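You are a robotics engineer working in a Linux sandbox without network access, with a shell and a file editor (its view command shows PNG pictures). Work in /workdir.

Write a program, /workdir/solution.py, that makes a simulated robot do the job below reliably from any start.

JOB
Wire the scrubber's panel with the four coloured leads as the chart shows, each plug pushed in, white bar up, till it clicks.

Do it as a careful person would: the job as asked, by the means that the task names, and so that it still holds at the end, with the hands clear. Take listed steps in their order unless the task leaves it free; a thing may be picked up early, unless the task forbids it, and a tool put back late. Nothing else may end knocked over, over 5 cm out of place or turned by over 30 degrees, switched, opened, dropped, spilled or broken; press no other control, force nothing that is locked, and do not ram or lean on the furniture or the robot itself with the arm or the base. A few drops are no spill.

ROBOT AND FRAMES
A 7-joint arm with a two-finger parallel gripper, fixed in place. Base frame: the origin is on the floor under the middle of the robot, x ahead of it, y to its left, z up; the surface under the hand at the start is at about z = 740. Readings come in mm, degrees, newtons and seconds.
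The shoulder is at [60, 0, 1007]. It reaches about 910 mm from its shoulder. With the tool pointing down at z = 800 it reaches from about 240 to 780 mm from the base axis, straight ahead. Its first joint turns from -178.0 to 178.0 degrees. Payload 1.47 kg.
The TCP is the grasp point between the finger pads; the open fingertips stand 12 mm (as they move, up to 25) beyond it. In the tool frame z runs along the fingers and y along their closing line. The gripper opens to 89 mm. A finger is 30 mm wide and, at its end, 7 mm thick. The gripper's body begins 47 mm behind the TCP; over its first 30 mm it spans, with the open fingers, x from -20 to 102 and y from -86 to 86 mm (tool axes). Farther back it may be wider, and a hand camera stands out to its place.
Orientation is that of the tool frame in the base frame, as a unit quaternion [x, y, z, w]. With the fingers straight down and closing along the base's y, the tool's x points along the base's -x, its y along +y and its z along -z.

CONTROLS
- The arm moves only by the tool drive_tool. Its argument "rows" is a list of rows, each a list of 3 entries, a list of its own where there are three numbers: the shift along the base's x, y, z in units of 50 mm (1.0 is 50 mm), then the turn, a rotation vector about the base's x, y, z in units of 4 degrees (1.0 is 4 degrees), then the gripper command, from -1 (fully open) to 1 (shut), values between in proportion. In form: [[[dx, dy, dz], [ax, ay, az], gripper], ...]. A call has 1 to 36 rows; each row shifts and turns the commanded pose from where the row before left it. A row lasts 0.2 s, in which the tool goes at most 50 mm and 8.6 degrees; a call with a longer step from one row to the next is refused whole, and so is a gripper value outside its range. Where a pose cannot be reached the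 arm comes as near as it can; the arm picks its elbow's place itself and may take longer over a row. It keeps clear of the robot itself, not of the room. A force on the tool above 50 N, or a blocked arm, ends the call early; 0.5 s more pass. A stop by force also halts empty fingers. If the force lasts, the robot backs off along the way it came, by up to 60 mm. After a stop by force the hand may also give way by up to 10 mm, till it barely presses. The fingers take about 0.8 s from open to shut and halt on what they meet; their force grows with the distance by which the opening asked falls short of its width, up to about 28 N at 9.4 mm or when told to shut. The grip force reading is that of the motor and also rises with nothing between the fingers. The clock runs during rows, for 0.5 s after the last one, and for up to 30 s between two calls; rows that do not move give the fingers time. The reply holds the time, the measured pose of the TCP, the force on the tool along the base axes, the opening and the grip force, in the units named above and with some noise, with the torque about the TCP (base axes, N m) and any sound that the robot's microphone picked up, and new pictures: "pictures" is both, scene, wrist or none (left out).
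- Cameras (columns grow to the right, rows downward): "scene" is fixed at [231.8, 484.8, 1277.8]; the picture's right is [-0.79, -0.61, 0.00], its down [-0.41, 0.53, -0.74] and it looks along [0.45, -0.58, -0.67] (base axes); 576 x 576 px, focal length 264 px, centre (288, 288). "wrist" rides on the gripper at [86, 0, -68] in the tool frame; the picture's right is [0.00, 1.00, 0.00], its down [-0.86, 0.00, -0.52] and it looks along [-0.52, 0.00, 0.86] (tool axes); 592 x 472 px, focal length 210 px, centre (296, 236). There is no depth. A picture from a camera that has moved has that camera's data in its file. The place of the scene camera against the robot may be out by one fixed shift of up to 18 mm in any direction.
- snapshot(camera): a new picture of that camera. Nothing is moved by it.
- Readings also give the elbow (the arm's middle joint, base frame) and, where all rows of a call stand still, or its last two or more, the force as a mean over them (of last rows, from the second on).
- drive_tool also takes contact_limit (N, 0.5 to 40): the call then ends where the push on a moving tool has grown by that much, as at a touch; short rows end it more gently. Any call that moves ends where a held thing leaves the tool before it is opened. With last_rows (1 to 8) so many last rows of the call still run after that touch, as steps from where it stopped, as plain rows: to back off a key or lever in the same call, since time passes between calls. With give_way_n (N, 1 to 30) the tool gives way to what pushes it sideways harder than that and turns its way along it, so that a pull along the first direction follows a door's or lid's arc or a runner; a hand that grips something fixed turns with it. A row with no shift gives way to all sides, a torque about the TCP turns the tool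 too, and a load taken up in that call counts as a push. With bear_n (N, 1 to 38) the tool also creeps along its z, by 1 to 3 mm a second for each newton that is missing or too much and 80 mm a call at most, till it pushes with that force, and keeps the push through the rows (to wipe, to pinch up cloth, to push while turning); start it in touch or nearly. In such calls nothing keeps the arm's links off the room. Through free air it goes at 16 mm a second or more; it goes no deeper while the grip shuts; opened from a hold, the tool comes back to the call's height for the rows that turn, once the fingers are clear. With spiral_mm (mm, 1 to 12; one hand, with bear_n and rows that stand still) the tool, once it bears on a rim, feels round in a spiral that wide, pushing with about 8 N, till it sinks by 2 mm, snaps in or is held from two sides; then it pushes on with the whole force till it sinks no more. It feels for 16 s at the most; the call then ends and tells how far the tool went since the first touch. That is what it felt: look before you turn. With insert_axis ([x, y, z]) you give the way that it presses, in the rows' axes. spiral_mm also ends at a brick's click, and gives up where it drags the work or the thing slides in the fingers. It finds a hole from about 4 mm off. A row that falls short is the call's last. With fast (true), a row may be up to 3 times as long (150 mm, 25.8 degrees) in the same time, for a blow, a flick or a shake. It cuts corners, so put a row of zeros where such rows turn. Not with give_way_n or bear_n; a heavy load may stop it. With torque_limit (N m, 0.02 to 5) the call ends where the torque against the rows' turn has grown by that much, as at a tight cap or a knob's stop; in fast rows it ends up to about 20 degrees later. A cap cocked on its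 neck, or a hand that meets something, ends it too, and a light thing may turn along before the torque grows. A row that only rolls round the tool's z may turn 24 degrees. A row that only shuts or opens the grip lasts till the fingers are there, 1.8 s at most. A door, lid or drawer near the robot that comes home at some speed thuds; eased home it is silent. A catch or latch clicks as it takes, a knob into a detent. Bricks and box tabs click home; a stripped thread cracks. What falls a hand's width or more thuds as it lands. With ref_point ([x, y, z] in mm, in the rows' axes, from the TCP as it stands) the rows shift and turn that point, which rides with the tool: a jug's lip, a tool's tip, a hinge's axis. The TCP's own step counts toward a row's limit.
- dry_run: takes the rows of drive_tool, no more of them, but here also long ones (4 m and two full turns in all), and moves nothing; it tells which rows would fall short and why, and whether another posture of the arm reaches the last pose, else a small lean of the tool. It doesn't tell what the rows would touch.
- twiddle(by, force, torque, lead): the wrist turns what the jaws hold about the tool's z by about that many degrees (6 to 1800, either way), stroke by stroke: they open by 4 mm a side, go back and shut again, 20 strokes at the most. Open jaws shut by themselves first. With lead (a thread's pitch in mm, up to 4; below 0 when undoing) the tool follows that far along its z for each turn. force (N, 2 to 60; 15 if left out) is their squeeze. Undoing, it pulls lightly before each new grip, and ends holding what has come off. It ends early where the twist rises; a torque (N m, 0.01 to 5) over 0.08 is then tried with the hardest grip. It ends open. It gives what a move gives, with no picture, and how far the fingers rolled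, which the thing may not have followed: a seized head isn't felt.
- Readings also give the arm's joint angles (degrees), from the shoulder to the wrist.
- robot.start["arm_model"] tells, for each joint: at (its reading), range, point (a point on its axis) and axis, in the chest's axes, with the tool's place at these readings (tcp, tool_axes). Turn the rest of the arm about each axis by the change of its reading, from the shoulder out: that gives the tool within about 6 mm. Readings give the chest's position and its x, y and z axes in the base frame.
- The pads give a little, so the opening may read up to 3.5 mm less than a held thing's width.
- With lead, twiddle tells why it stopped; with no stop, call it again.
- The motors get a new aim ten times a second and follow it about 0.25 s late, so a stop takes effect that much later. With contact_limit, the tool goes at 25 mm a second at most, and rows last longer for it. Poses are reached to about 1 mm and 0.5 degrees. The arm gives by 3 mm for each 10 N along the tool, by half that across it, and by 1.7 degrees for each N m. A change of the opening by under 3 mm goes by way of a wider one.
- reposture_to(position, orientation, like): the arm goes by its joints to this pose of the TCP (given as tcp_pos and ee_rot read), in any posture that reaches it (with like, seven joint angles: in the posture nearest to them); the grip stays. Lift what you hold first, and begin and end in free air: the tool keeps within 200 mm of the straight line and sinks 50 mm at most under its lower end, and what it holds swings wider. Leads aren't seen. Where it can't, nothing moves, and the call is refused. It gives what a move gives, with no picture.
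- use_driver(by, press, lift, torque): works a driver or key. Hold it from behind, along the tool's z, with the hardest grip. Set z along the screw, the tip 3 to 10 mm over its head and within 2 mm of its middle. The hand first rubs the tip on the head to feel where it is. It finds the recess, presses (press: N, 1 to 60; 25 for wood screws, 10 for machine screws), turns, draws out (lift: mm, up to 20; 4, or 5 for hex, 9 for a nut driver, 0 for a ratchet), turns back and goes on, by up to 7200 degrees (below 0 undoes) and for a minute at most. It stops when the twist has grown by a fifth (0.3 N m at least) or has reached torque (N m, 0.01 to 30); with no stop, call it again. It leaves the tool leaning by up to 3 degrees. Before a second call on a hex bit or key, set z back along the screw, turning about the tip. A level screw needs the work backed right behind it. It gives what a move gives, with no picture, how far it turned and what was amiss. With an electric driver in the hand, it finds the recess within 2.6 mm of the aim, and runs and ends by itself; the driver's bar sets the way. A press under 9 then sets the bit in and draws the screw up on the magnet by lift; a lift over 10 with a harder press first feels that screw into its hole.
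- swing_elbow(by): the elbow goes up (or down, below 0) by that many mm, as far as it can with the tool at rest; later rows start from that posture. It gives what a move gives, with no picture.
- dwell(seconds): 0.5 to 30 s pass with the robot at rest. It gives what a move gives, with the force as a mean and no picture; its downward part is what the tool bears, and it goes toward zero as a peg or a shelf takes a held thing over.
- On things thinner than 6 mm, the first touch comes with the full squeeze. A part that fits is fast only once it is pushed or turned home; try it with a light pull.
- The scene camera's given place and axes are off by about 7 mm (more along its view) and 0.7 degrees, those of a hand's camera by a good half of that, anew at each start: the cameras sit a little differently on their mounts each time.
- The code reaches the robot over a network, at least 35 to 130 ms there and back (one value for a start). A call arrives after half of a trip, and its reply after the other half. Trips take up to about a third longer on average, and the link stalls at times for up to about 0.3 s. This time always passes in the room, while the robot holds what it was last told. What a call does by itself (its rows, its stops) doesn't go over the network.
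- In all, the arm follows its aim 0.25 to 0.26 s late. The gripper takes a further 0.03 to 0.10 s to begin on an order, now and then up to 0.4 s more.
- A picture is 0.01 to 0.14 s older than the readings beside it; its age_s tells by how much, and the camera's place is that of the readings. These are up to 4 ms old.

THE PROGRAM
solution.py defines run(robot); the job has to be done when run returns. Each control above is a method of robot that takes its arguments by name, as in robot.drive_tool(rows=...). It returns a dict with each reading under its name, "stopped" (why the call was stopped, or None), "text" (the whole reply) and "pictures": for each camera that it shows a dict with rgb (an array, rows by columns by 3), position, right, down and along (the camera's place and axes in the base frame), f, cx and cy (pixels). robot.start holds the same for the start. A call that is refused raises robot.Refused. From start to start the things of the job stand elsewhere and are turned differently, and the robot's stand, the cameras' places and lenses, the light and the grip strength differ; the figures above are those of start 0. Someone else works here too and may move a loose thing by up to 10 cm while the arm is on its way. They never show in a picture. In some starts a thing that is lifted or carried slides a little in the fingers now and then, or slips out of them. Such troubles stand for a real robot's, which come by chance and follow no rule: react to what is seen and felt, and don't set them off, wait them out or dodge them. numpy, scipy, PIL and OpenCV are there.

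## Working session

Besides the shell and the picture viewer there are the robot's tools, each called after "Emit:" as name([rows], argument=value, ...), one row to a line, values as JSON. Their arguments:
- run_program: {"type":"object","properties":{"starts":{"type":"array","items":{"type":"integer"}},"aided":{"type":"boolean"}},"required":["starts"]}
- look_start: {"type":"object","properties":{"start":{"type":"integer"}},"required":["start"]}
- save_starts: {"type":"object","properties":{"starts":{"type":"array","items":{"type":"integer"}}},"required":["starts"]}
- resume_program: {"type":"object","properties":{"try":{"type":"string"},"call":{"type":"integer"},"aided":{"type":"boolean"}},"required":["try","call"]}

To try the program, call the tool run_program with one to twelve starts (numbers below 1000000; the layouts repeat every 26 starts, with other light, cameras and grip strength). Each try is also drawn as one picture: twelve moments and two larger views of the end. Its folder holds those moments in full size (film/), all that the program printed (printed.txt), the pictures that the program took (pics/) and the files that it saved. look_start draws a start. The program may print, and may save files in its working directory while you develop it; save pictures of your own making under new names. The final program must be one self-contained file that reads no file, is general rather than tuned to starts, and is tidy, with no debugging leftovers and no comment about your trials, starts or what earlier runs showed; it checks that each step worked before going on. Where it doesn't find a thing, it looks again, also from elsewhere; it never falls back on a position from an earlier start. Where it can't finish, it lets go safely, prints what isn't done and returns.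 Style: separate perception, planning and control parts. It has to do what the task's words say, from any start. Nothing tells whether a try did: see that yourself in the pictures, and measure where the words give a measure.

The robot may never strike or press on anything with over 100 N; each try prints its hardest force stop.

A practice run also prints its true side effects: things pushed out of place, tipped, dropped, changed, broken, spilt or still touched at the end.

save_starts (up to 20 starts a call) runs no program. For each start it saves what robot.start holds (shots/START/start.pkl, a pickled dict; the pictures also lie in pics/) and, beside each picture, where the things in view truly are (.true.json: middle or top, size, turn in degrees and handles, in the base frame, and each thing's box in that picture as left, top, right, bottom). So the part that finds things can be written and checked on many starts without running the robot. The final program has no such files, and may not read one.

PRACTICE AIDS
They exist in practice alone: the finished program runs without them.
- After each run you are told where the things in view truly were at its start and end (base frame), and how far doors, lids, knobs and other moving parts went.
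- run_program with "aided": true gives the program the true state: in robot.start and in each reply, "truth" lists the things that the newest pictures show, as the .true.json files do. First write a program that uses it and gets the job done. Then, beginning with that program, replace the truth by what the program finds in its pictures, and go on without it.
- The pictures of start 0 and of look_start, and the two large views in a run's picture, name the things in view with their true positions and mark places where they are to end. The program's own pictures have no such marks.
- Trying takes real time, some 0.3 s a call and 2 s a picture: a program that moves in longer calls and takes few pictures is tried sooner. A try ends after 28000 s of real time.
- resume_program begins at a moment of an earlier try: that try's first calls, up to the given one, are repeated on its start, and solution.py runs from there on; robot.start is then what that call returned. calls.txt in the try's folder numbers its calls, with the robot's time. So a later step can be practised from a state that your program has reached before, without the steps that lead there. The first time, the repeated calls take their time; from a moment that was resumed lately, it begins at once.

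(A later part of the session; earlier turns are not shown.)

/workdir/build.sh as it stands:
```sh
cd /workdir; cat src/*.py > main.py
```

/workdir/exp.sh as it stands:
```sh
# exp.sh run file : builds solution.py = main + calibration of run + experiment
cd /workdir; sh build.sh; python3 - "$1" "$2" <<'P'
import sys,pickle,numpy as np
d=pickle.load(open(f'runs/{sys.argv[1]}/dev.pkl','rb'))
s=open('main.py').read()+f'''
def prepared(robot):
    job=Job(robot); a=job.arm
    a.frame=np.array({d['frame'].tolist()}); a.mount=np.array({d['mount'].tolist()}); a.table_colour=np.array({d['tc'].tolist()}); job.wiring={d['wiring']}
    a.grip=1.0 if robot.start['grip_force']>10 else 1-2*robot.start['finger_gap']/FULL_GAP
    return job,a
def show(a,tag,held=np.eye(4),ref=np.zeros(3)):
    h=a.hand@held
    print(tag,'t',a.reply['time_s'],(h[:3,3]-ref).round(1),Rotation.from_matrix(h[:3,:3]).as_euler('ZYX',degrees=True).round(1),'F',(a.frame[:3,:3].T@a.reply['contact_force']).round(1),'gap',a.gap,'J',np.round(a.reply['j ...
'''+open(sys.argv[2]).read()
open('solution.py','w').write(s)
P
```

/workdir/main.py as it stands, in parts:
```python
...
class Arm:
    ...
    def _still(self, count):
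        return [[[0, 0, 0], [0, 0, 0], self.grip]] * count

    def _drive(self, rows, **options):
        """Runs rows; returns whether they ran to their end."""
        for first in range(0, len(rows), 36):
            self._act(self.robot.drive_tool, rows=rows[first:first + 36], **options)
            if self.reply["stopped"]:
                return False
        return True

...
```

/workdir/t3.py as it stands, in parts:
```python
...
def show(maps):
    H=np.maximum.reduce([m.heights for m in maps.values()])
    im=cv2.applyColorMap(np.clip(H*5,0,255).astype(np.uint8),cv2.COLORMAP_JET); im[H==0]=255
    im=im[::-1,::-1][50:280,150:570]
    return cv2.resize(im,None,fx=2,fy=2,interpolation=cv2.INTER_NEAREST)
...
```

View /workdir/v/a.png

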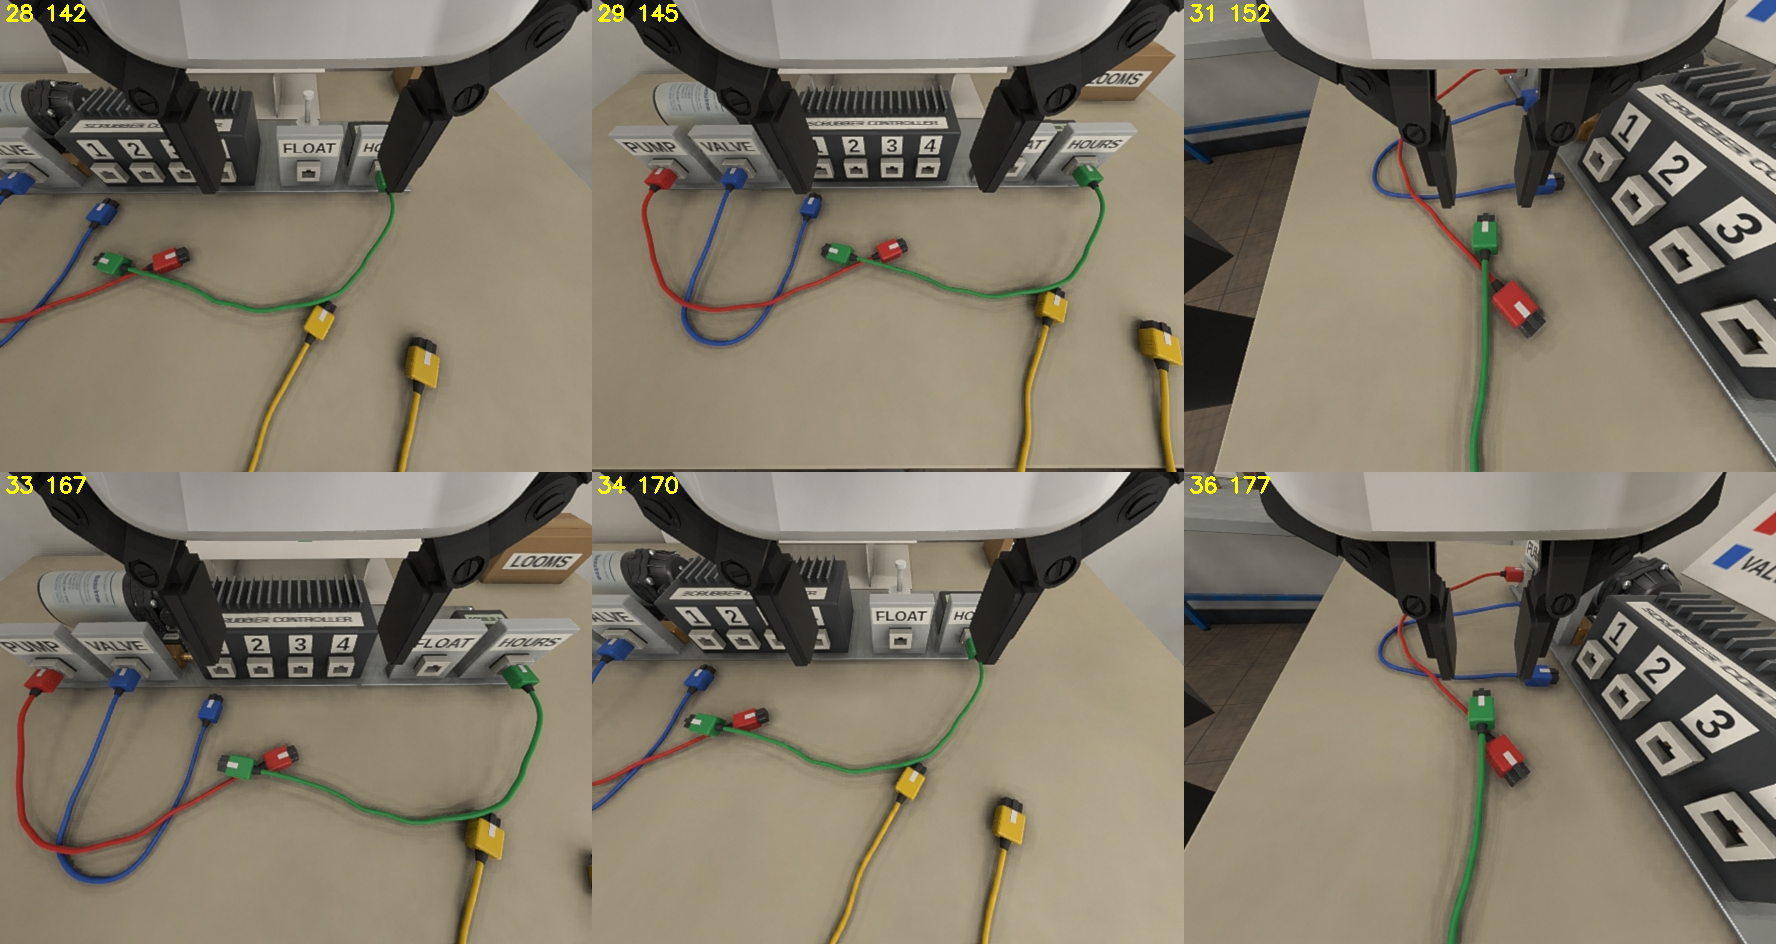

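```bash
cd /workdir && awk '$2>275 && $2<292' runs/020_start51/calls.txt; grep -v "^      socket\|option" runs/020_start66/log.txt | sed -n '/SURVEY 11/,$p' | cut -c1-150 | head -70; grep -v "^      socket\|option" runs/020_start50/log.txt | sed -n '/SURVEY 13/,$p' | cut -c1-150 | head -30; cat > x5.py <<'E'
def run(robot):
    job,a=prepared(robot); show(a,'start')
    a._drive(a._still(1),pictures='wrist')
    for i in range(10):
        a._drive([[[0,0,0.05],[0,0,0],1]]+a._still(1),contact_limit=7,**({'pictures':'wrist'} if i%3==2 else {})); show(a,str(a.reply['stopped'])[:60])
E
sh exp.sh 020_start51 x5.py
```

```text
125 277.6 s drive_tool
126 278.3 s drive_tool
127 279.8 s drive_tool
128 283.4 s drive_tool
129 284.7 s drive_tool
130 286.1 s drive_tool
131 287.0 s drive_tool
132 288.0 s drive_tool
133 289.2 s drive_tool
134 290.7 s drive_tool
135 290.8 s dry_run
SURVEY 11 views 74 to 76 t 720.4 seated [0, 1, 2, 3, 4, 6, 7] home [0, 1, 2, 3, 4, 6, 7]
   plug green [-21.8 -30.9   7.5] yaw 27.6 pitch 9.7 roll 177.9 match 0.68
      remedy green 5 ('drag', 'cable', 18.3)
STEP drag green cable -> None side 1 gap 22.0 cost 4.3/21.0 hand [-95. -51.  25.] [5. 0. 0.] to [-121.  -87.   26.] t 720.4
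   down [-0.8  1.   0.1]
   gap 4.3 27.3 held [ 75.8   0.  -18. ] [116, -27, -147, 124, -25, 36, 162]
SURVEY 12 views 77 to 79 t 747.2 seated [0, 1, 2, 3, 4, 6, 7] home [0, 1, 2, 3, 4, 6, 7]
SURVEY 13 views 80 to 86 t 771.9 seated [0, 1, 2, 3, 4, 6, 7] home [0, 1, 2, 3, 4, 6, 7]
SURVEY 14 views 87 to 93 t 799.0 seated [0, 1, 2, 3, 4, 6, 7] home [0, 1, 2, 3, 4, 6, 7]
   plug green [-19.6 -20.6   7.9] yaw 31.7 pitch 0.0 roll 0.0 match 0.71
      remedy green 5 ('drag', 'cable', 20.3)
STEP drag green cable -> None side 1 gap 22.0 cost 4.5/22.2 hand [-101.  -54.   26.] [12.  0.  0.] to [-122.  -94.   27.] t 799.0
   down [-0.7  0.6 -0.8]
   gap 3.8 28.5 held [ 87.3   0.  -17.6] [22, 38, -56, 122, 46, 45, 105]
SURVEY 15 views 94 to 96 t 831.7 seated [0, 1, 2, 3, 4, 6, 7] home [0, 1, 2, 3, 4, 6, 7]
SURVEY 16 views 97 to 103 t 855.3 seated [0, 1, 2, 3, 4, 6, 7] home [0, 1, 2, 3, 4, 6, 7]
   plug green [-20.1 -35.9   8. ] yaw 23.7 pitch 0.0 roll 0.0 match 0.74
      remedy green 5 ('drag', 'cable', 17.9)
STEP drag green cable -> None side 1 gap 22.0 cost 3.5/20.7 hand [-81. -57.  26.] [14.  0.  0.] to [ -89. -132.   27.] t 855.3
   down [ 0.3 -1.5 -0.7]
   gap 3.9 27.8 held [ 64.5   0.  -16.7] [17, 38, -50, 117, 42, 45, 106]
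SURVEY 17 views 104 to 106 t 889.3 seated [0, 1, 2, 3, 4, 6, 7] home [0, 1, 2, 3, 4, 6, 7]
   plug green [  -8.6 -107.8    8.5] yaw 11.6 pitch 0.0 roll 0.0 match 0.82
STEP insert green body -> 5 side 1 gap 36.0 cost 1.4/1.4 hand [ -19. -110.   29.] [ 12. -14.   0.] to [-44. -75.  61.] t 889.3
   close green [  -7.2 -106.5    8.5] yaw 12.2 pitch 0.0 roll 0.0 match 0.76
   down [-1.6  0.4  0.4]
   gap 22.0 27.7 held [  7.    0.  -17.2] [2, 42, -41, 106, 57, 44, 94]
   in hand: off [-0.2 -0.9 -0.4] pitch -3.7
   at [-17.2   0.6   0.3] held [  6.7  -0.9 -17.5]
      t 918.2  heard None stop stopped in row 8: the force on the tool changed by as much as was asked; the commanded pos [-0.8, -0.4, 0.0]
   touched [-11.3   0.7   0.4]
      t 927.7  heard None stop stopped in row 4: it sank and bears again, or is held from two sides; the commanded pose i [-0.5, -1.8, -1.5]
   pushed [-2.9  0.5  4.2] snap 0 [13, 40, -50, 106, 45, 51, 122]
   in hand: off [-0.7 -0.3  0.4] pitch -3.0
   at [-16.7  -0.3   0.5] held [  6.8  -1.2 -17.9]
      t 934.8  heard None stop stopped in row 8: the force on the tool changed by as much as was asked; the commanded pos [-1.4, -0.6, 0.2]
   touched [-10.9  -0.8  -0.1]
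      t 945.4  heard None stop stopped in row 4: it sank and bears again, or is held from two sides; the commanded pose i [-0.8, -0.7, 0.0]
   pushed [-5.3 -0.5  4.4] snap 0 [12, 40, -49, 106, 44, 52, 120]
   in hand: off [-0.7  0.   0.7] pitch -2.3
   at [-16.3   0.3  -0.3] held [  6.7  -1.2 -17.8]
      t 952.6  heard None stop stopped in row 7: the force on the tool changed by as much as was asked; the commanded pos [-1.3, 0.3, 0.4]
   touched [-11.3  -1.   -1.1]
      t 963.6  heard snap stop stopped in row 4: it sank and bears again, or is held from two sides; the commanded pose i [-0.9, -0.7, 0.0]
   pushed [-2.  -0.2  3.9] snap 1 [13, 40, -49, 106, 43, 50, 122]
SURVEY 18 views 111 to 115 t 981.3 seated [0, 1, 2, 3, 4, 5, 6, 7] home [0, 1, 2, 3, 4, 5, 6, 7]
All eight plugs are home.
SURVEY 13 views 82 to 84 t 749.2 seated [0, 1, 2, 4, 5, 6, 7] home [0, 1, 2, 4, 5, 6, 7]
   plug red [-75.4 106.4   9.3] yaw -17.7 pitch -5.7 roll 2.2 match 0.89
STEP insert red body -> 3 side -1 gap 36.0 cost 0.0/0.0 hand [-81. 108.  27.] [-18.   0.   0.] to [-40.  25.  57.] t 749.2
   close red [-74.9 106.2   9.2] yaw -17.8 pitch -5.7 roll 2.2 match 0.88
   down [ 1.  -0.5  0.4]
   gap 21.8 28.0 held [  4.5   0.  -17.2] [106, -40, -112, 132, -56, 46, -128]
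   in hand: off [ 0.6  1.8 -0.7] pitch -6.8
   at [-17.2   0.2   1.4] held [  4.4   1.8 -17.3]
      t 779.5  heard None stop stopped in row 7: the force on the tool changed by as much as was asked; the commanded pos [-0.8, 0.1, 0.0]
   touched [-10.5   0.5   0.7]
      t 784.9  heard None stop stopped in row 4: it sank and bears again, or is held from two sides; the commanded pose i [-1.1, -0.1, 0.3]
   pushed [-4.7  0.7  3.6] snap 0 [106, -50, -110, 113, -54, 63, -158]
   in hand: off [ 0.7  0.2 -0.6] pitch -5.9
   at [-17.9   0.2   1.2] held [  4.    1.9 -16.9]
      t 792.2  heard None stop stopped in row 8: the force on the tool changed by as much as was asked; the commanded pos [-1.3, 0.5, 0.4]
   touched [-11.2   0.6   0.5]
      t 797.4  heard snap stop stopped in row 4: it sank and bears again, or is held from two sides; the commanded pose i [-0.6, -0.4, -0.1]
   pushed [-1.7  0.3  3.2] snap 1 [106, -51, -110, 112, -56, 62, -158]
SURVEY 14 views 88 to 92 t 816.4 seated [0, 1, 2, 3, 4, 5, 6, 7] home [0, 1, 2, 3, 4, 5, 6, 7]
All eight plugs are home.
```

```bash
cd /workdir && ls && wc -l src/*.py && cat build.sh && cat src/a_model.py
```

```text
ba.py
base.py
build.sh
cal0.npy
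ch1.py
ch2.py
ch3.py
ch4.py
ch5.py
ch6.py
crop.py
cs.py
drags.py
e1.py
e2.py
e3.py
e4.py
exp.sh
f0.txt
f1.txt
fake.py
flat.py
h1.py
h2.py
h3.py
inhand.py
lay.py
lays.py
lg.sh
log.txt
main.py
mont.py
off.py
ortho.py
panels.pkl
pics
pts0.npy
rect.py
rect2.py
rect3.py
rect4.py
refind.py
rs.sh
runs
sc.py
sheet.py
shots
solution.py
src
src_v1
src_v2
src_v3
src_v4
start0
sub.py
t1.py
t2.py
t3.py
t4.py
tools.py
v
vs.py
x1.py
x2.py
x3.py
x4.py
x5.py
  123 src/a_model.py
  253 src/b_perception.py
  455 src/c_plugs.py
  537 src/d_planning.py
  464 src/e_control.py
   69 src/z_dev.py
 1901 total
cd /workdir; cat src/*.py > main.py
"""Wires the scrubber's panel as its chart shows.

The file has four parts: the shapes of the things, perception, planning and control.
Lengths are in mm, angles in degrees, and a pose is a 4 x 4 matrix.

Panel frame: the origin is on the table under the middle of the sockets' fronts; x points into
the sockets, y to the left, z up.
Plug frame: the origin is the plug's middle; x points along its nose, z to its white bar.
"""
import copy
import functools
import itertools
from dataclasses import dataclass, replace

import cv2
import numpy as np
from scipy import ndimage
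from scipy.optimize import least_squares
from scipy.spatial.transform import Rotation

# ======================================================================================
# Shapes
# ======================================================================================

TABLE_Z = 740.0
SHOULDER = np.array([60.0, 0.0, 1007.0])

SOCKET_NAMES = ("PUMP", "VALVE", "1", "2", "3", "4", "FLOAT", "HOURS")
SOCKET_Y = (290.0, 190.0, 75.0, 25.0, -25.0, -75.0, -190.0, -290.0)
SOCKET_Z = 40.0
LABEL_X = 14.0
TABLE_FRONT, TABLE_HALF_WIDTH = -300.0, 615.0

# The leads' colours, as red, green and blue relative to the table's colour.
COLOURS = {
    "red": np.array([1.10, 0.37, 0.39]),
    "yellow": np.array([1.30, 1.15, 0.38]),
    "green": np.array([0.35, 0.90, 0.59]),
    "blue": np.array([0.33, 0.55, 1.20]),
}

# A plug's body has a nose in front, and behind it a boot from which the cable comes.
PLUG_TIP, PLUG_FRONT, PLUG_BACK, PLUG_TAIL = 23.0, 12.0, -14.0, -23.0
PLUG_HALF_WIDTH, PLUG_HALF_HEIGHT = 10.5, 8.0
CABLE_LENGTH = 390.0

FULL_GAP = 89.0
FINGER_HALF_WIDTH, FINGER_THICKNESS, FINGER_LENGTH = 15.0, 7.0, 25.0


def pose(position=(0, 0, 0), yaw=0.0, pitch=0.0, roll=0.0):
    """A pose whose x axis is turned left by yaw and raised by pitch, then rolled about itself."""
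    matrix = np.eye(4)
    matrix[:3, :3] = Rotation.from_euler("ZYX", [yaw, -pitch, roll], degrees=True).as_matrix()
    matrix[:3, 3] = position
    return matrix


def nudge(step):
    """The pose for a shift (first three numbers) and a rotation vector (last three)."""
    matrix = np.eye(4)
    matrix[:3, :3] = cv2.Rodrigues(np.radians(np.asarray(step[3:6], float)))[0]
    matrix[:3, 3] = step[:3]
    return matrix


def shifted(frame, shift):
    moved = frame.copy()
    moved[:3, 3] += shift
    return moved


def inverse(frame):
    return np.linalg.inv(frame)


def transform(frame, points):
    return np.asarray(points, float) @ frame[:3, :3].T + frame[:3, 3]


def heading(frame):
    return np.degrees(np.arctan2(frame[1, 0], frame[0, 0]))


def direction(yaw):
    yaw = np.radians(yaw)
    return np.stack([np.cos(yaw), np.sin(yaw), np.zeros_like(yaw)], axis=-1)


def distance(one, other):
    return float(np.linalg.norm(one[:3, 3] - other[:3, 3]))


def wrap(angle):
    return (angle + 180.0) % 360.0 - 180.0


def corners(xs, ys, zs):
    return np.array(list(itertools.product(xs, ys, zs)), float)


def socket_pose(socket):
    """The pose of a plug that is home in this socket."""
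    return pose([-PLUG_FRONT, SOCKET_Y[socket], SOCKET_Z])


# The hand frame is the tool frame turned over: its origin is the TCP, x points away from the
# camera and z from the fingertips up to the wrist. A level hand has its fingers straight down.
TOOL_IN_HAND = np.diag([-1.0, 1.0, -1.0, 1.0])
CAMERA_IN_HAND = np.array([-86.0, 0.0, 68.0])


def finger_boxes(gap):
    """Boxes (x, y and z ranges, hand frame) around both fingers: tips, shanks and knuckles."""
    tip = -np.interp(gap, [22, 40, 65, FULL_GAP], [FINGER_LENGTH, 23.8, 19.5, 12.0])
    inner = gap / 2
    left = [
        ((-15, 15), (inner, inner + FINGER_THICKNESS), (tip, tip + 16)),
        ((-15, 15), (inner, inner + 14), (tip + 16, tip + 38)),
        ((-18, 18), (inner, inner + 24), (tip + 38, tip + 54)),
        ((-20, 20), (min(inner, 15), min(inner + 42, 86)), (tip + 54, tip + 66)),
    ]
    return left + [(xs, (-ys[1], -ys[0]), zs) for xs, ys, zs in left]
```

```bash
cd /workdir && cat src/e_control.py
```

```text
# ======================================================================================
# Control
# ======================================================================================

class Setback(Exception):
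    """A step did not work out; the job goes on from a fresh look."""


class Arm:
    """Moves the hand between poses given in the panel's frame, and takes pictures."""

    def __init__(self, robot):
        self.robot, self.reply = robot, robot.start
        self.frame, self.mount = np.eye(4), np.eye(4)
        self.table_colour = None
        self.grip = -1.0
        self.snaps = self.pops = 0

    @property
    def hand(self):
        tool = np.eye(4)
        tool[:3, :3] = Rotation.from_quat(self.reply["ee_rot"]).as_matrix()
        tool[:3, 3] = self.reply["tcp_pos"]
        return inverse(self.frame) @ tool @ TOOL_IN_HAND

    @property
    def gap(self):
        return self.reply["finger_gap"]

    @property
    def side(self):
        return 1 if self.reply["joint angles"][6] > 0 else -1

    @property
    def contorted(self):
        """Whether the first joint is near its stop or the wrist has flipped over."""
        joints = self.reply["joint angles"]
        return abs(joints[0]) > 125 or joints[5] < 0

    def _call(self, control, **arguments):
        try:
            return control(**arguments)
        except self.robot.Refused as refusal:
            raise Setback(f"a call was refused: {refusal}") from refusal

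    def _act(self, control, **arguments):
        self.reply = self._call(control, **arguments)
        heard = str(self.reply.get("heard", ""))
        self.snaps += heard.count("snap")
        self.pops += heard.count("pop")
        log_reply(self.reply)

    def _rows(self, waypoints, stride, turn):
        rows, here = [], self.frame @ self.hand
        for waypoint in waypoints:
            there = self.frame @ waypoint
            shift = there[:3, 3] - here[:3, 3]
            spin = Rotation.from_matrix(there[:3, :3] @ here[:3, :3].T).as_rotvec(degrees=True)
            count = int(np.ceil(max(np.linalg.norm(shift) / stride, np.linalg.norm(spin) / turn) - 1e-3))
            if count:
                rows += [[(shift / count / 50).tolist(), (spin / count / 4).tolist(), self.grip]] * count
                here = there
        return rows

    def _still(self, count):
        return [[[0, 0, 0], [0, 0, 0], self.grip]] * count

    def _drive(self, rows, **options):
        """Runs rows; returns whether they ran to their end."""
        for first in range(0, len(rows), 36):
            self._act(self.robot.drive_tool, rows=rows[first:first + 36], **options)
            if self.reply["stopped"]:
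                return False
        return True

    def can_follow(self, *waypoints):
        rows = self._rows(waypoints, 4000, 60) + self._still(1)
        return "short" not in self._call(self.robot.dry_run, rows=rows)["text"]

    def move(self, *waypoints, stride=36.0, **guard):
        """Goes along a way on which nothing should resist."""
        if not self._drive(self._rows(waypoints, stride, 7.0) + self._still(1), **guard):
            raise Setback(f"the arm was stopped: {self.reply['stopped']}")
        if distance(self.hand, waypoints[-1]) > 12:
            raise Setback("the arm fell short")

    def settle(self, target, tolerance, tries=4):
        """Goes to a pose nearby and takes out what is left of the error."""
        for _ in range(tries):
            error = inverse(target) @ self.hand
            turn = np.degrees(Rotation.from_matrix(error[:3, :3]).magnitude())
            if np.abs(error[:3, 3]).max() < tolerance and turn < 1.5 * tolerance:
                return
            self.move(target, stride=6.0)

    def feel(self, *waypoints, force, stride):
        """Goes slowly along a way until something resists with this force."""
        self._drive(self._rows(waypoints, stride, 2.0) + self._still(1), contact_limit=force)

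    def search_and_push(self, force):
        """Feels for an opening with what is held, and pushes it in along the panel's x."""
        self._drive(self._still(4), bear_n=force, spiral_mm=5, insert_axis=self.frame[:3, 0].tolist())

    def open(self, gap, wait=True):
        self.grip = float(np.clip(1 - 2 * gap / FULL_GAP, -1, 1))
        if wait:
            self._drive(self._still(2))

    def wind_wrist(self, side, bearing):
        """Goes to the plain posture at this bearing (base frame), high up, with the wrist on this side."""
        place = pose([SHOULDER[0], 0, TABLE_Z + 260], bearing) @ pose([380, 0, 0])
        self._drive(self._rows([inverse(self.frame) @ place @ pose(yaw=35 * self.side)], 36.0, 7.0))
        tool = place @ pose(yaw=35 * side) @ TOOL_IN_HAND
        self._act(self.robot.reposture_to, position=tool[:3, 3].tolist(),
                  orientation=Rotation.from_matrix(tool[:3, :3]).as_quat().tolist(),
                  like=[bearing, -5, 0, 115, 0, 70, 145 * side])

    def view_of(self, picture):
        view = View(picture, self.gap)
        view.camera = inverse(self.frame) @ view.reported @ self.mount
        if self.table_colour is not None:
            view.sort_colours(self.table_colour)
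        return view

    def look(self):
        self._drive(self._still(1), pictures="wrist")
        log_view(self)
        return self.view_of(self.reply["pictures"]["wrist"])


class Job:
    """Finds the panel, reads the chart, and then looks, plans and acts until all plugs are in."""

    MOST_STEPS = 60
    LIGHT = 4.0         # N: a touch
    GUARD = 7.0         # N: less than it takes to pull a plug out
    PUSH = 20.0         # N: enough to push a plug home
    # The least and the most that the shut fingers' opening may read, for each kind of step.
    GAPS = {"insert": (20, 22.8), "lay": (15, 28), "drag": (0.5, 32), "haul": (0.5, 12)}

    def __init__(self, robot):
        self.robot, self.arm = robot, Arm(robot)
        self.wiring = None
        self.views = []
        self.table = Table({}, [], {})
        self.home = set()       # the sockets whose plugs clicked, or were felt to be home
        self.tried = []

    @property
    def reach(self):
        return Reach(self.arm.frame, self.arm.side)

    @property
    def planner(self):
        return Planner(self.reach, self.table, self.wiring, self.tried)

    def travel(self, hand, side, *onward):
        """Goes over the panel's height to a pose from which the arm can go on to the others."""
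        arm = self.arm

        def route():
            return [self.reach.overhead(arm.hand, arm.side), self.reach.overhead(hand, side), hand]

        if side != arm.side or arm.contorted or not arm.can_follow(*route(), *onward):
            log("   wind wrist", side, "was", arm.side, joints(arm))
            arm.move(route()[0])
            arm.wind_wrist(side, self.reach.bearing(hand[:3, 3]) + heading(arm.frame))
            if not arm.can_follow(*route(), *onward):
                raise Setback("out of reach")
        arm.move(*route())

    # ---- Looking ----

    def look_from(self, viewpoints):
        """Pictures from those of the camera's places (x, y, z, yaw, pitch) that the arm gets to."""
        views = []
        self.arm.open(FULL_GAP, wait=False)
        for *camera, yaw, pitch in viewpoints:
            hand = self.reach.viewpoint(np.array(camera, float), yaw, pitch)
            try:
                if hand is not None:
                    self.travel(hand, self.arm.side)
                    views.append(self.arm.look())
            except Setback as setback:
                print("No picture from there:", setback)
        return views

    def find_panel(self):
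        """Seeks the panel from where the hand is and, failing that, from all around."""
        arm = self.arm
        first = arm.look()
        arm.wind_wrist(arm.side, 0)
        if self.measure_panel(first):
            return
        for bearing in (0, 40, -40, 80, -80):
            arm.wind_wrist(arm.side, bearing)
            arm.move(inverse(arm.frame) @ pose([SHOULDER[0], 0, TABLE_Z + 320], bearing) @ pose([380, 0, 0], 0, 12))
            if self.measure_panel(arm.look()):
                return
        raise Setback("the panel was not found")

    def measure_panel(self, view):
        """If the view shows the panel, looks at it closely and takes it for the frame of all poses."""
        arm, side = self.arm, self.arm.side
        rough, score = search_panel(view)
        log("panel rough", rough[:3, 3], heading(rough), score)
        if score < 0.35:
            return False
        arm.frame = rough
        views = self.look_from([(-190, 0, 250, 0, 12)])
        rough, score = search_panel(views[0]) if views else (rough, 0)
        log("panel rough", rough[:3, 3], heading(rough), score)
        if score < 0.45:
            return False
        arm.frame = rough
        views += self.look_from([(-130, 150 * side, 215, -10 * side, 0), (-170, -170 * side, 210, 45 * side, 10),
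                                 (-200, 0, 170, 10 * side, 35)])
        fit = calibrate(views, rough)
        log_fit(fit)
        if fit.agreement < 0.7 or len(views) < 3:
            return False
        arm.frame, arm.mount = fit.panel, fit.mount
        for view in views:
            view.camera = fit.camera(view)
        arm.table_colour = table_colour(views)
        return True

    def find_wiring(self):
        for viewpoint in ((-70, 0, 320, 0, 42), (-130, 80, 300, 0, 48), (-130, -80, 300, 0, 48),
                          (-40, 0, 300, 0, 55), (-100, 0, 360, 0, 35)):
            for view in self.look_from([viewpoint]):
                self.wiring = read_chart(view)
                log("wiring", self.wiring)
            if self.wiring:
                return
        raise Setback("the chart could not be read")

    def survey(self, effort):
        """Looks along the panel where work is left; with more effort, more widely and from elsewhere."""
        places = [plug.place for plug in self.table.loose]
        ys = [y for _, y, _ in places] + [y for socket, y in enumerate(SOCKET_Y) if socket not in self.table.seated]
        if effort or not self.views:
            ys = [-340 - 50 * min(effort, 3), 340 + 50 * min(effort, 3)]
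        low, high = (min(ys) - 40, max(ys) + 40) if ys and not self.arm.pops else (min(ys + [-290]), max(ys + [290]))
        count = max(3, int(np.ceil((high - low) / 170)) + 1)
        ys = (low + high) / 2 + np.linspace(-0.5, 0.5, count) * max(high - low, 220)
        if abs(self.arm.hand[1, 3] - ys[0]) > abs(self.arm.hand[1, 3] - ys[-1]):
            ys = ys[::-1]
        xs, z = ((-220, -120), 240) if effort < 2 else (((-90, -180), 200), ((-200, -300), 260))[effort % 2]
        viewpoints = []
        for index, y in enumerate(ys):
            nearest = min((place[0] for place in places if abs(place[1] - y) < 200), default=0)
            viewpoints.append((min(xs[(index + effort) % 2], nearest + 10), y, z, 0, 0))
        if self.arm.pops:
            self.home, self.arm.pops = set(), 0
        views = self.look_from(viewpoints)
        if len(views) < 2:
            raise Setback("the table could not be looked over")
        self.views = views
        seated = {socket: plug for socket, plug in {**self.table.seated, **find_seated(views, self.wiring)}.items() if plug}
        loose = []
        for colour in COLOURS:
            count = sum(wanted == colour and socket not in seated for socket, wanted in enumerate(self.wiring))
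            loose += find_plugs(views, colour, count, seated, self.table.loose) if count else []
        self.table = Table(map_leads(views), loose, seated)
        self.home &= {socket for socket, plug in seated.items() if plug.place[0] > -PLUG_FRONT - 4}
        log_table(self)

    # ---- Handling ----

    def aim(self, step):
        """Takes a close look at the plug; returns the step's grasp, set right by what that shows."""
        grasp, old = step.grasp, step.grasp.plug
        others = [plug.pose for plug in self.table.loose if plug is not old and plug.colour == old.colour]
        patch = Patch(self.arm.look().without(bulk_of(others)), old.colour, old.place)
        alone, cost = refine_plug([patch], old.pose, [15, 15, 0, 0, 0, 30])
        match = 1 - cost / patch.blank_cost()
        log("   close", describe(Plug(old.colour, alone, match)))
        least, farthest = (0.2, 9) if step.kind == "drag" else (0.45, 5)
        if match < least or distance(alone, old.pose) > farthest:
            raise Setback("the plug is no longer where it was")
        new = fit_plug([patch] + patches_of(self.views, old.colour, old.place, others=others)[:2], old.colour, alone).pose
        change = pose(new[:3, 3] * [1, 1, 0], heading(new)) @ inverse(pose(old.place * [1, 1, 0], heading(old.pose)))
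        return replace(grasp, plug=replace(old, pose=new), hand=change @ grasp.hand)

    def come_down(self, step):
        """Brings the open fingers down to the step's grasp; returns that, set right by sight."""
        arm, grasp = self.arm, step.grasp
        arm.open(grasp.gap, wait=False)
        rise = [0, 0, 43 if grasp.hand[2, 3] < 50 else 20]
        self.travel(shifted(backed_off(grasp.hand), rise), step.side, grasp.hand, *step.path, *step.further)
        if grasp.part != "cable" and step.kind != "press":
            grasp = self.aim(step)
        arm.settle(shifted(backed_off(grasp.hand), rise), 1.0, tries=2)
        arm.feel(backed_off(grasp.hand), grasp.hand, force=self.GUARD, stride=5)
        log("   down", (arm.hand[:3, 3] - grasp.hand[:3, 3]).round(1))
        if distance(arm.hand, grasp.hand) > 5:
            raise Setback("something is under the fingers")
        if not arm.reply["stopped"]:
            arm.settle(grasp.hand, 1.2, tries=1)
        return grasp

    def take_hold(self, step):
        """Comes down on the step's grasp and shuts the fingers; returns the grasp as it came out."""
        arm, grasp = self.arm, self.come_down(step)
        arm.open(0)
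        grasp = replace(grasp, hand=arm.hand)
        log("   gap", arm.gap, arm.reply["grip_force"], "held", grasp.held[:3, 3].round(1), joints(arm))
        thinnest, thickest = self.GAPS[step.kind]
        if not thinnest <= arm.gap <= thickest:
            raise Setback(f"the fingers did not close squarely on the plug's {grasp.part} alone")
        return grasp

    def carry(self, grasp, path):
        """Follows a path with what is held. If a cable snags, takes the plug back."""
        arm = self.arm
        try:
            arm.move(*path, stride=20, contact_limit=self.GUARD)
        except Setback:
            if arm.gap > 1:
                far = np.linalg.norm((arm.hand - grasp.hand)[:2, 3]) > 30 and (arm.hand - grasp.hand)[2, 3] > 15
                back = grasp.carrying(arm.hand @ grasp.held, grasp.hand @ grasp.held)[1:-1] if far else []
                arm.move(*back, shifted(grasp.hand, [0, 0, 6]), stride=20, contact_limit=1.3 * self.GUARD)
                arm.feel(shifted(grasp.hand, [0, 0, 1.5]), force=self.LIGHT, stride=5)
            raise

    def set_down(self, grasp, path):
        self.carry(grasp, path[:-1])
        self.arm.feel(path[-1], force=self.LIGHT, stride=5)

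    def push_in(self, grasp, socket):
        """Lines the plug up with its socket by sight and pushes it in till it clicks, in a few tries."""
        arm, held = self.arm, grasp.held
        around = Surroundings(self.table, grasp.plug)
        for _ in range(3):
            held = measure_held(arm.look(), grasp.plug.colour, arm.hand, held)
            if held is None:
                raise Setback("the plug is no longer in the fingers")
            entered = shifted(socket_pose(socket), [-4, 0, 0]) @ inverse(held)
            if around.collides(entered, 22.0) or self.reach.slack(entered, arm.side) < -3:
                raise Setback("the plug has slid too far in the fingers")
            start = shifted(before_socket(socket), [4, 0, 0]) @ inverse(held)
            arm.settle(start, 0.8, tries=2)
            log("   at", ((arm.hand @ held)[:3, 3] - socket_pose(socket)[:3, 3]).round(1), "held", held[:3, 3].round(1))
            snaps = arm.snaps
            arm.feel(shifted(arm.hand, [23, 0, 0]), force=self.LIGHT, stride=1.5)
            touched = (arm.hand @ held)[0, 3]
            log("   touched", ((arm.hand @ held)[:3, 3] - socket_pose(socket)[:3, 3]).round(1))
            arm.search_and_push(self.PUSH)
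            log("   pushed", ((arm.hand @ held)[:3, 3] - socket_pose(socket)[:3, 3]).round(1), "snap", arm.snaps - snaps, joints(arm))
            if arm.snaps > snaps:
                return
            arm.move(shifted(arm.hand, [start[0, 3] - 4 - arm.hand[0, 3], 0, 0]), stride=5)
            held = held_by_touch(held, entered, -PLUG_TIP - touched)
        raise Setback("the plug would not go in")

    def insert(self, step):
        """Carries a plug to its socket and pushes it in; if that fails, lays it down near by."""
        arm, grasp = self.arm, self.take_hold(step)
        self.carry(grasp, grasp.carrying(grasp.hand @ grasp.held, before_socket(step.socket)))
        try:
            self.push_in(grasp, step.socket)
        except Setback:
            if arm.gap > 10:
                self.set_down(grasp, self.planner.putting_down(replace(grasp, plug=step.grasp.plug), arm.hand @ grasp.held))
                self.note_moved(step.grasp.plug, arm.hand @ grasp.held)
            raise
        self.table.loose.remove(step.grasp.plug)
        self.note_home(step)

    def rearrange(self, step):
        grasp = self.take_hold(step)
        self.set_down(grasp, step.path)
        self.note_moved(step.grasp.plug, self.arm.hand @ grasp.held)

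    def note_home(self, step):
        self.table.seated[step.socket] = replace(step.grasp.plug, pose=socket_pose(step.socket))
        self.home.add(step.socket)

    def note_moved(self, plug, place):
        self.table.loose = [replace(plug, pose=place) if other is plug else other for other in self.table.loose]

    def press(self, step):
        """Pushes a plug that is in its socket with the fingertips, and feels whether it is home."""
        arm = self.arm
        self.come_down(step)
        arm.feel(shifted(step.path[-1], [7, 0, 0]), force=0.8 * self.PUSH, stride=0.8)
        short = (step.path[-1] - arm.hand)[0, 3]
        log("   pressed short by %.1f" % short, joints(arm))
        arm.move(shifted(arm.hand, [-4, 0, 0]), stride=4)
        if abs(short) > 3.5:
            raise Setback("the plug is not home")
        self.note_home(step)

    def let_go(self):
        """Opens the fingers a little and takes the hand up."""
        arm = self.arm
        if arm.grip > 0.99:
            arm.open(arm.gap + 9)
        clear = shifted(arm.hand, 22 * arm.hand[:3, 2] - [2, 0, 0])
        arm.move(clear, shifted(clear, [-8, 0, max(0, SAFE_Z - 50 - clear[2, 3])]), stride=20)

    def attempt(self, step):
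        """Does a step and leaves the hand empty and up, whatever happens."""
        log_step(step, self.arm)
        self.tried.append(step)
        try:
            {"insert": self.insert, "press": self.press}.get(step.kind, self.rearrange)(step)
            if step.kind == "insert":
                self.tried.pop()
        except Setback as setback:
            print(f"Setback with a {step.grasp.plug.colour} plug: {setback}")
        finally:
            self.let_go()

    def work(self, effort):
        """Does what the last look calls for; returns whether there was anything to be done.

        Plugs that stick in their sockets but may have come loose are pressed home first.
        """
        missing = len(SOCKET_Y) - len(self.table.seated) - len(self.table.loose)
        doubtful = sorted(set(self.table.seated) - self.home, reverse=bool(self.arm.hand[1, 3] < 0))
        steps = [step for step in map(self.planner.pressing, doubtful) if step]
        if not steps and (effort or not missing):
            steps = [step for step in [self.planner.next_step()] if step]
        for step in steps:
            self.attempt(step)
        return bool(steps)

    def wire(self):
        effort = 0
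        for _ in range(self.MOST_STEPS):
            try:
                self.survey(effort)
                if len(self.home) == len(SOCKET_Y):
                    return
                lost = len(self.table.seated) + len(self.table.loose) < len(SOCKET_Y)
                effort = int(lost) if self.work(effort) else effort + 1
            except Setback as setback:
                print("Setback:", setback)
                effort += 1
            if effort > 5:
                return

    def run(self):
        try:
            self.find_panel()
            self.find_wiring()
            self.wire()
        except Setback as setback:
            print("Cannot go on:", setback)
        for socket, name in enumerate(SOCKET_NAMES):
            if socket not in self.table.seated:
                print(f"Not done: there is no plug in socket {name}.")
            elif socket not in self.home:
                print(f"Not done: the plug in socket {name} may not be home.")
        if len(self.home) == len(SOCKET_Y):
            print("All eight plugs are home.")


def run(robot):
    Job(robot).run()
```

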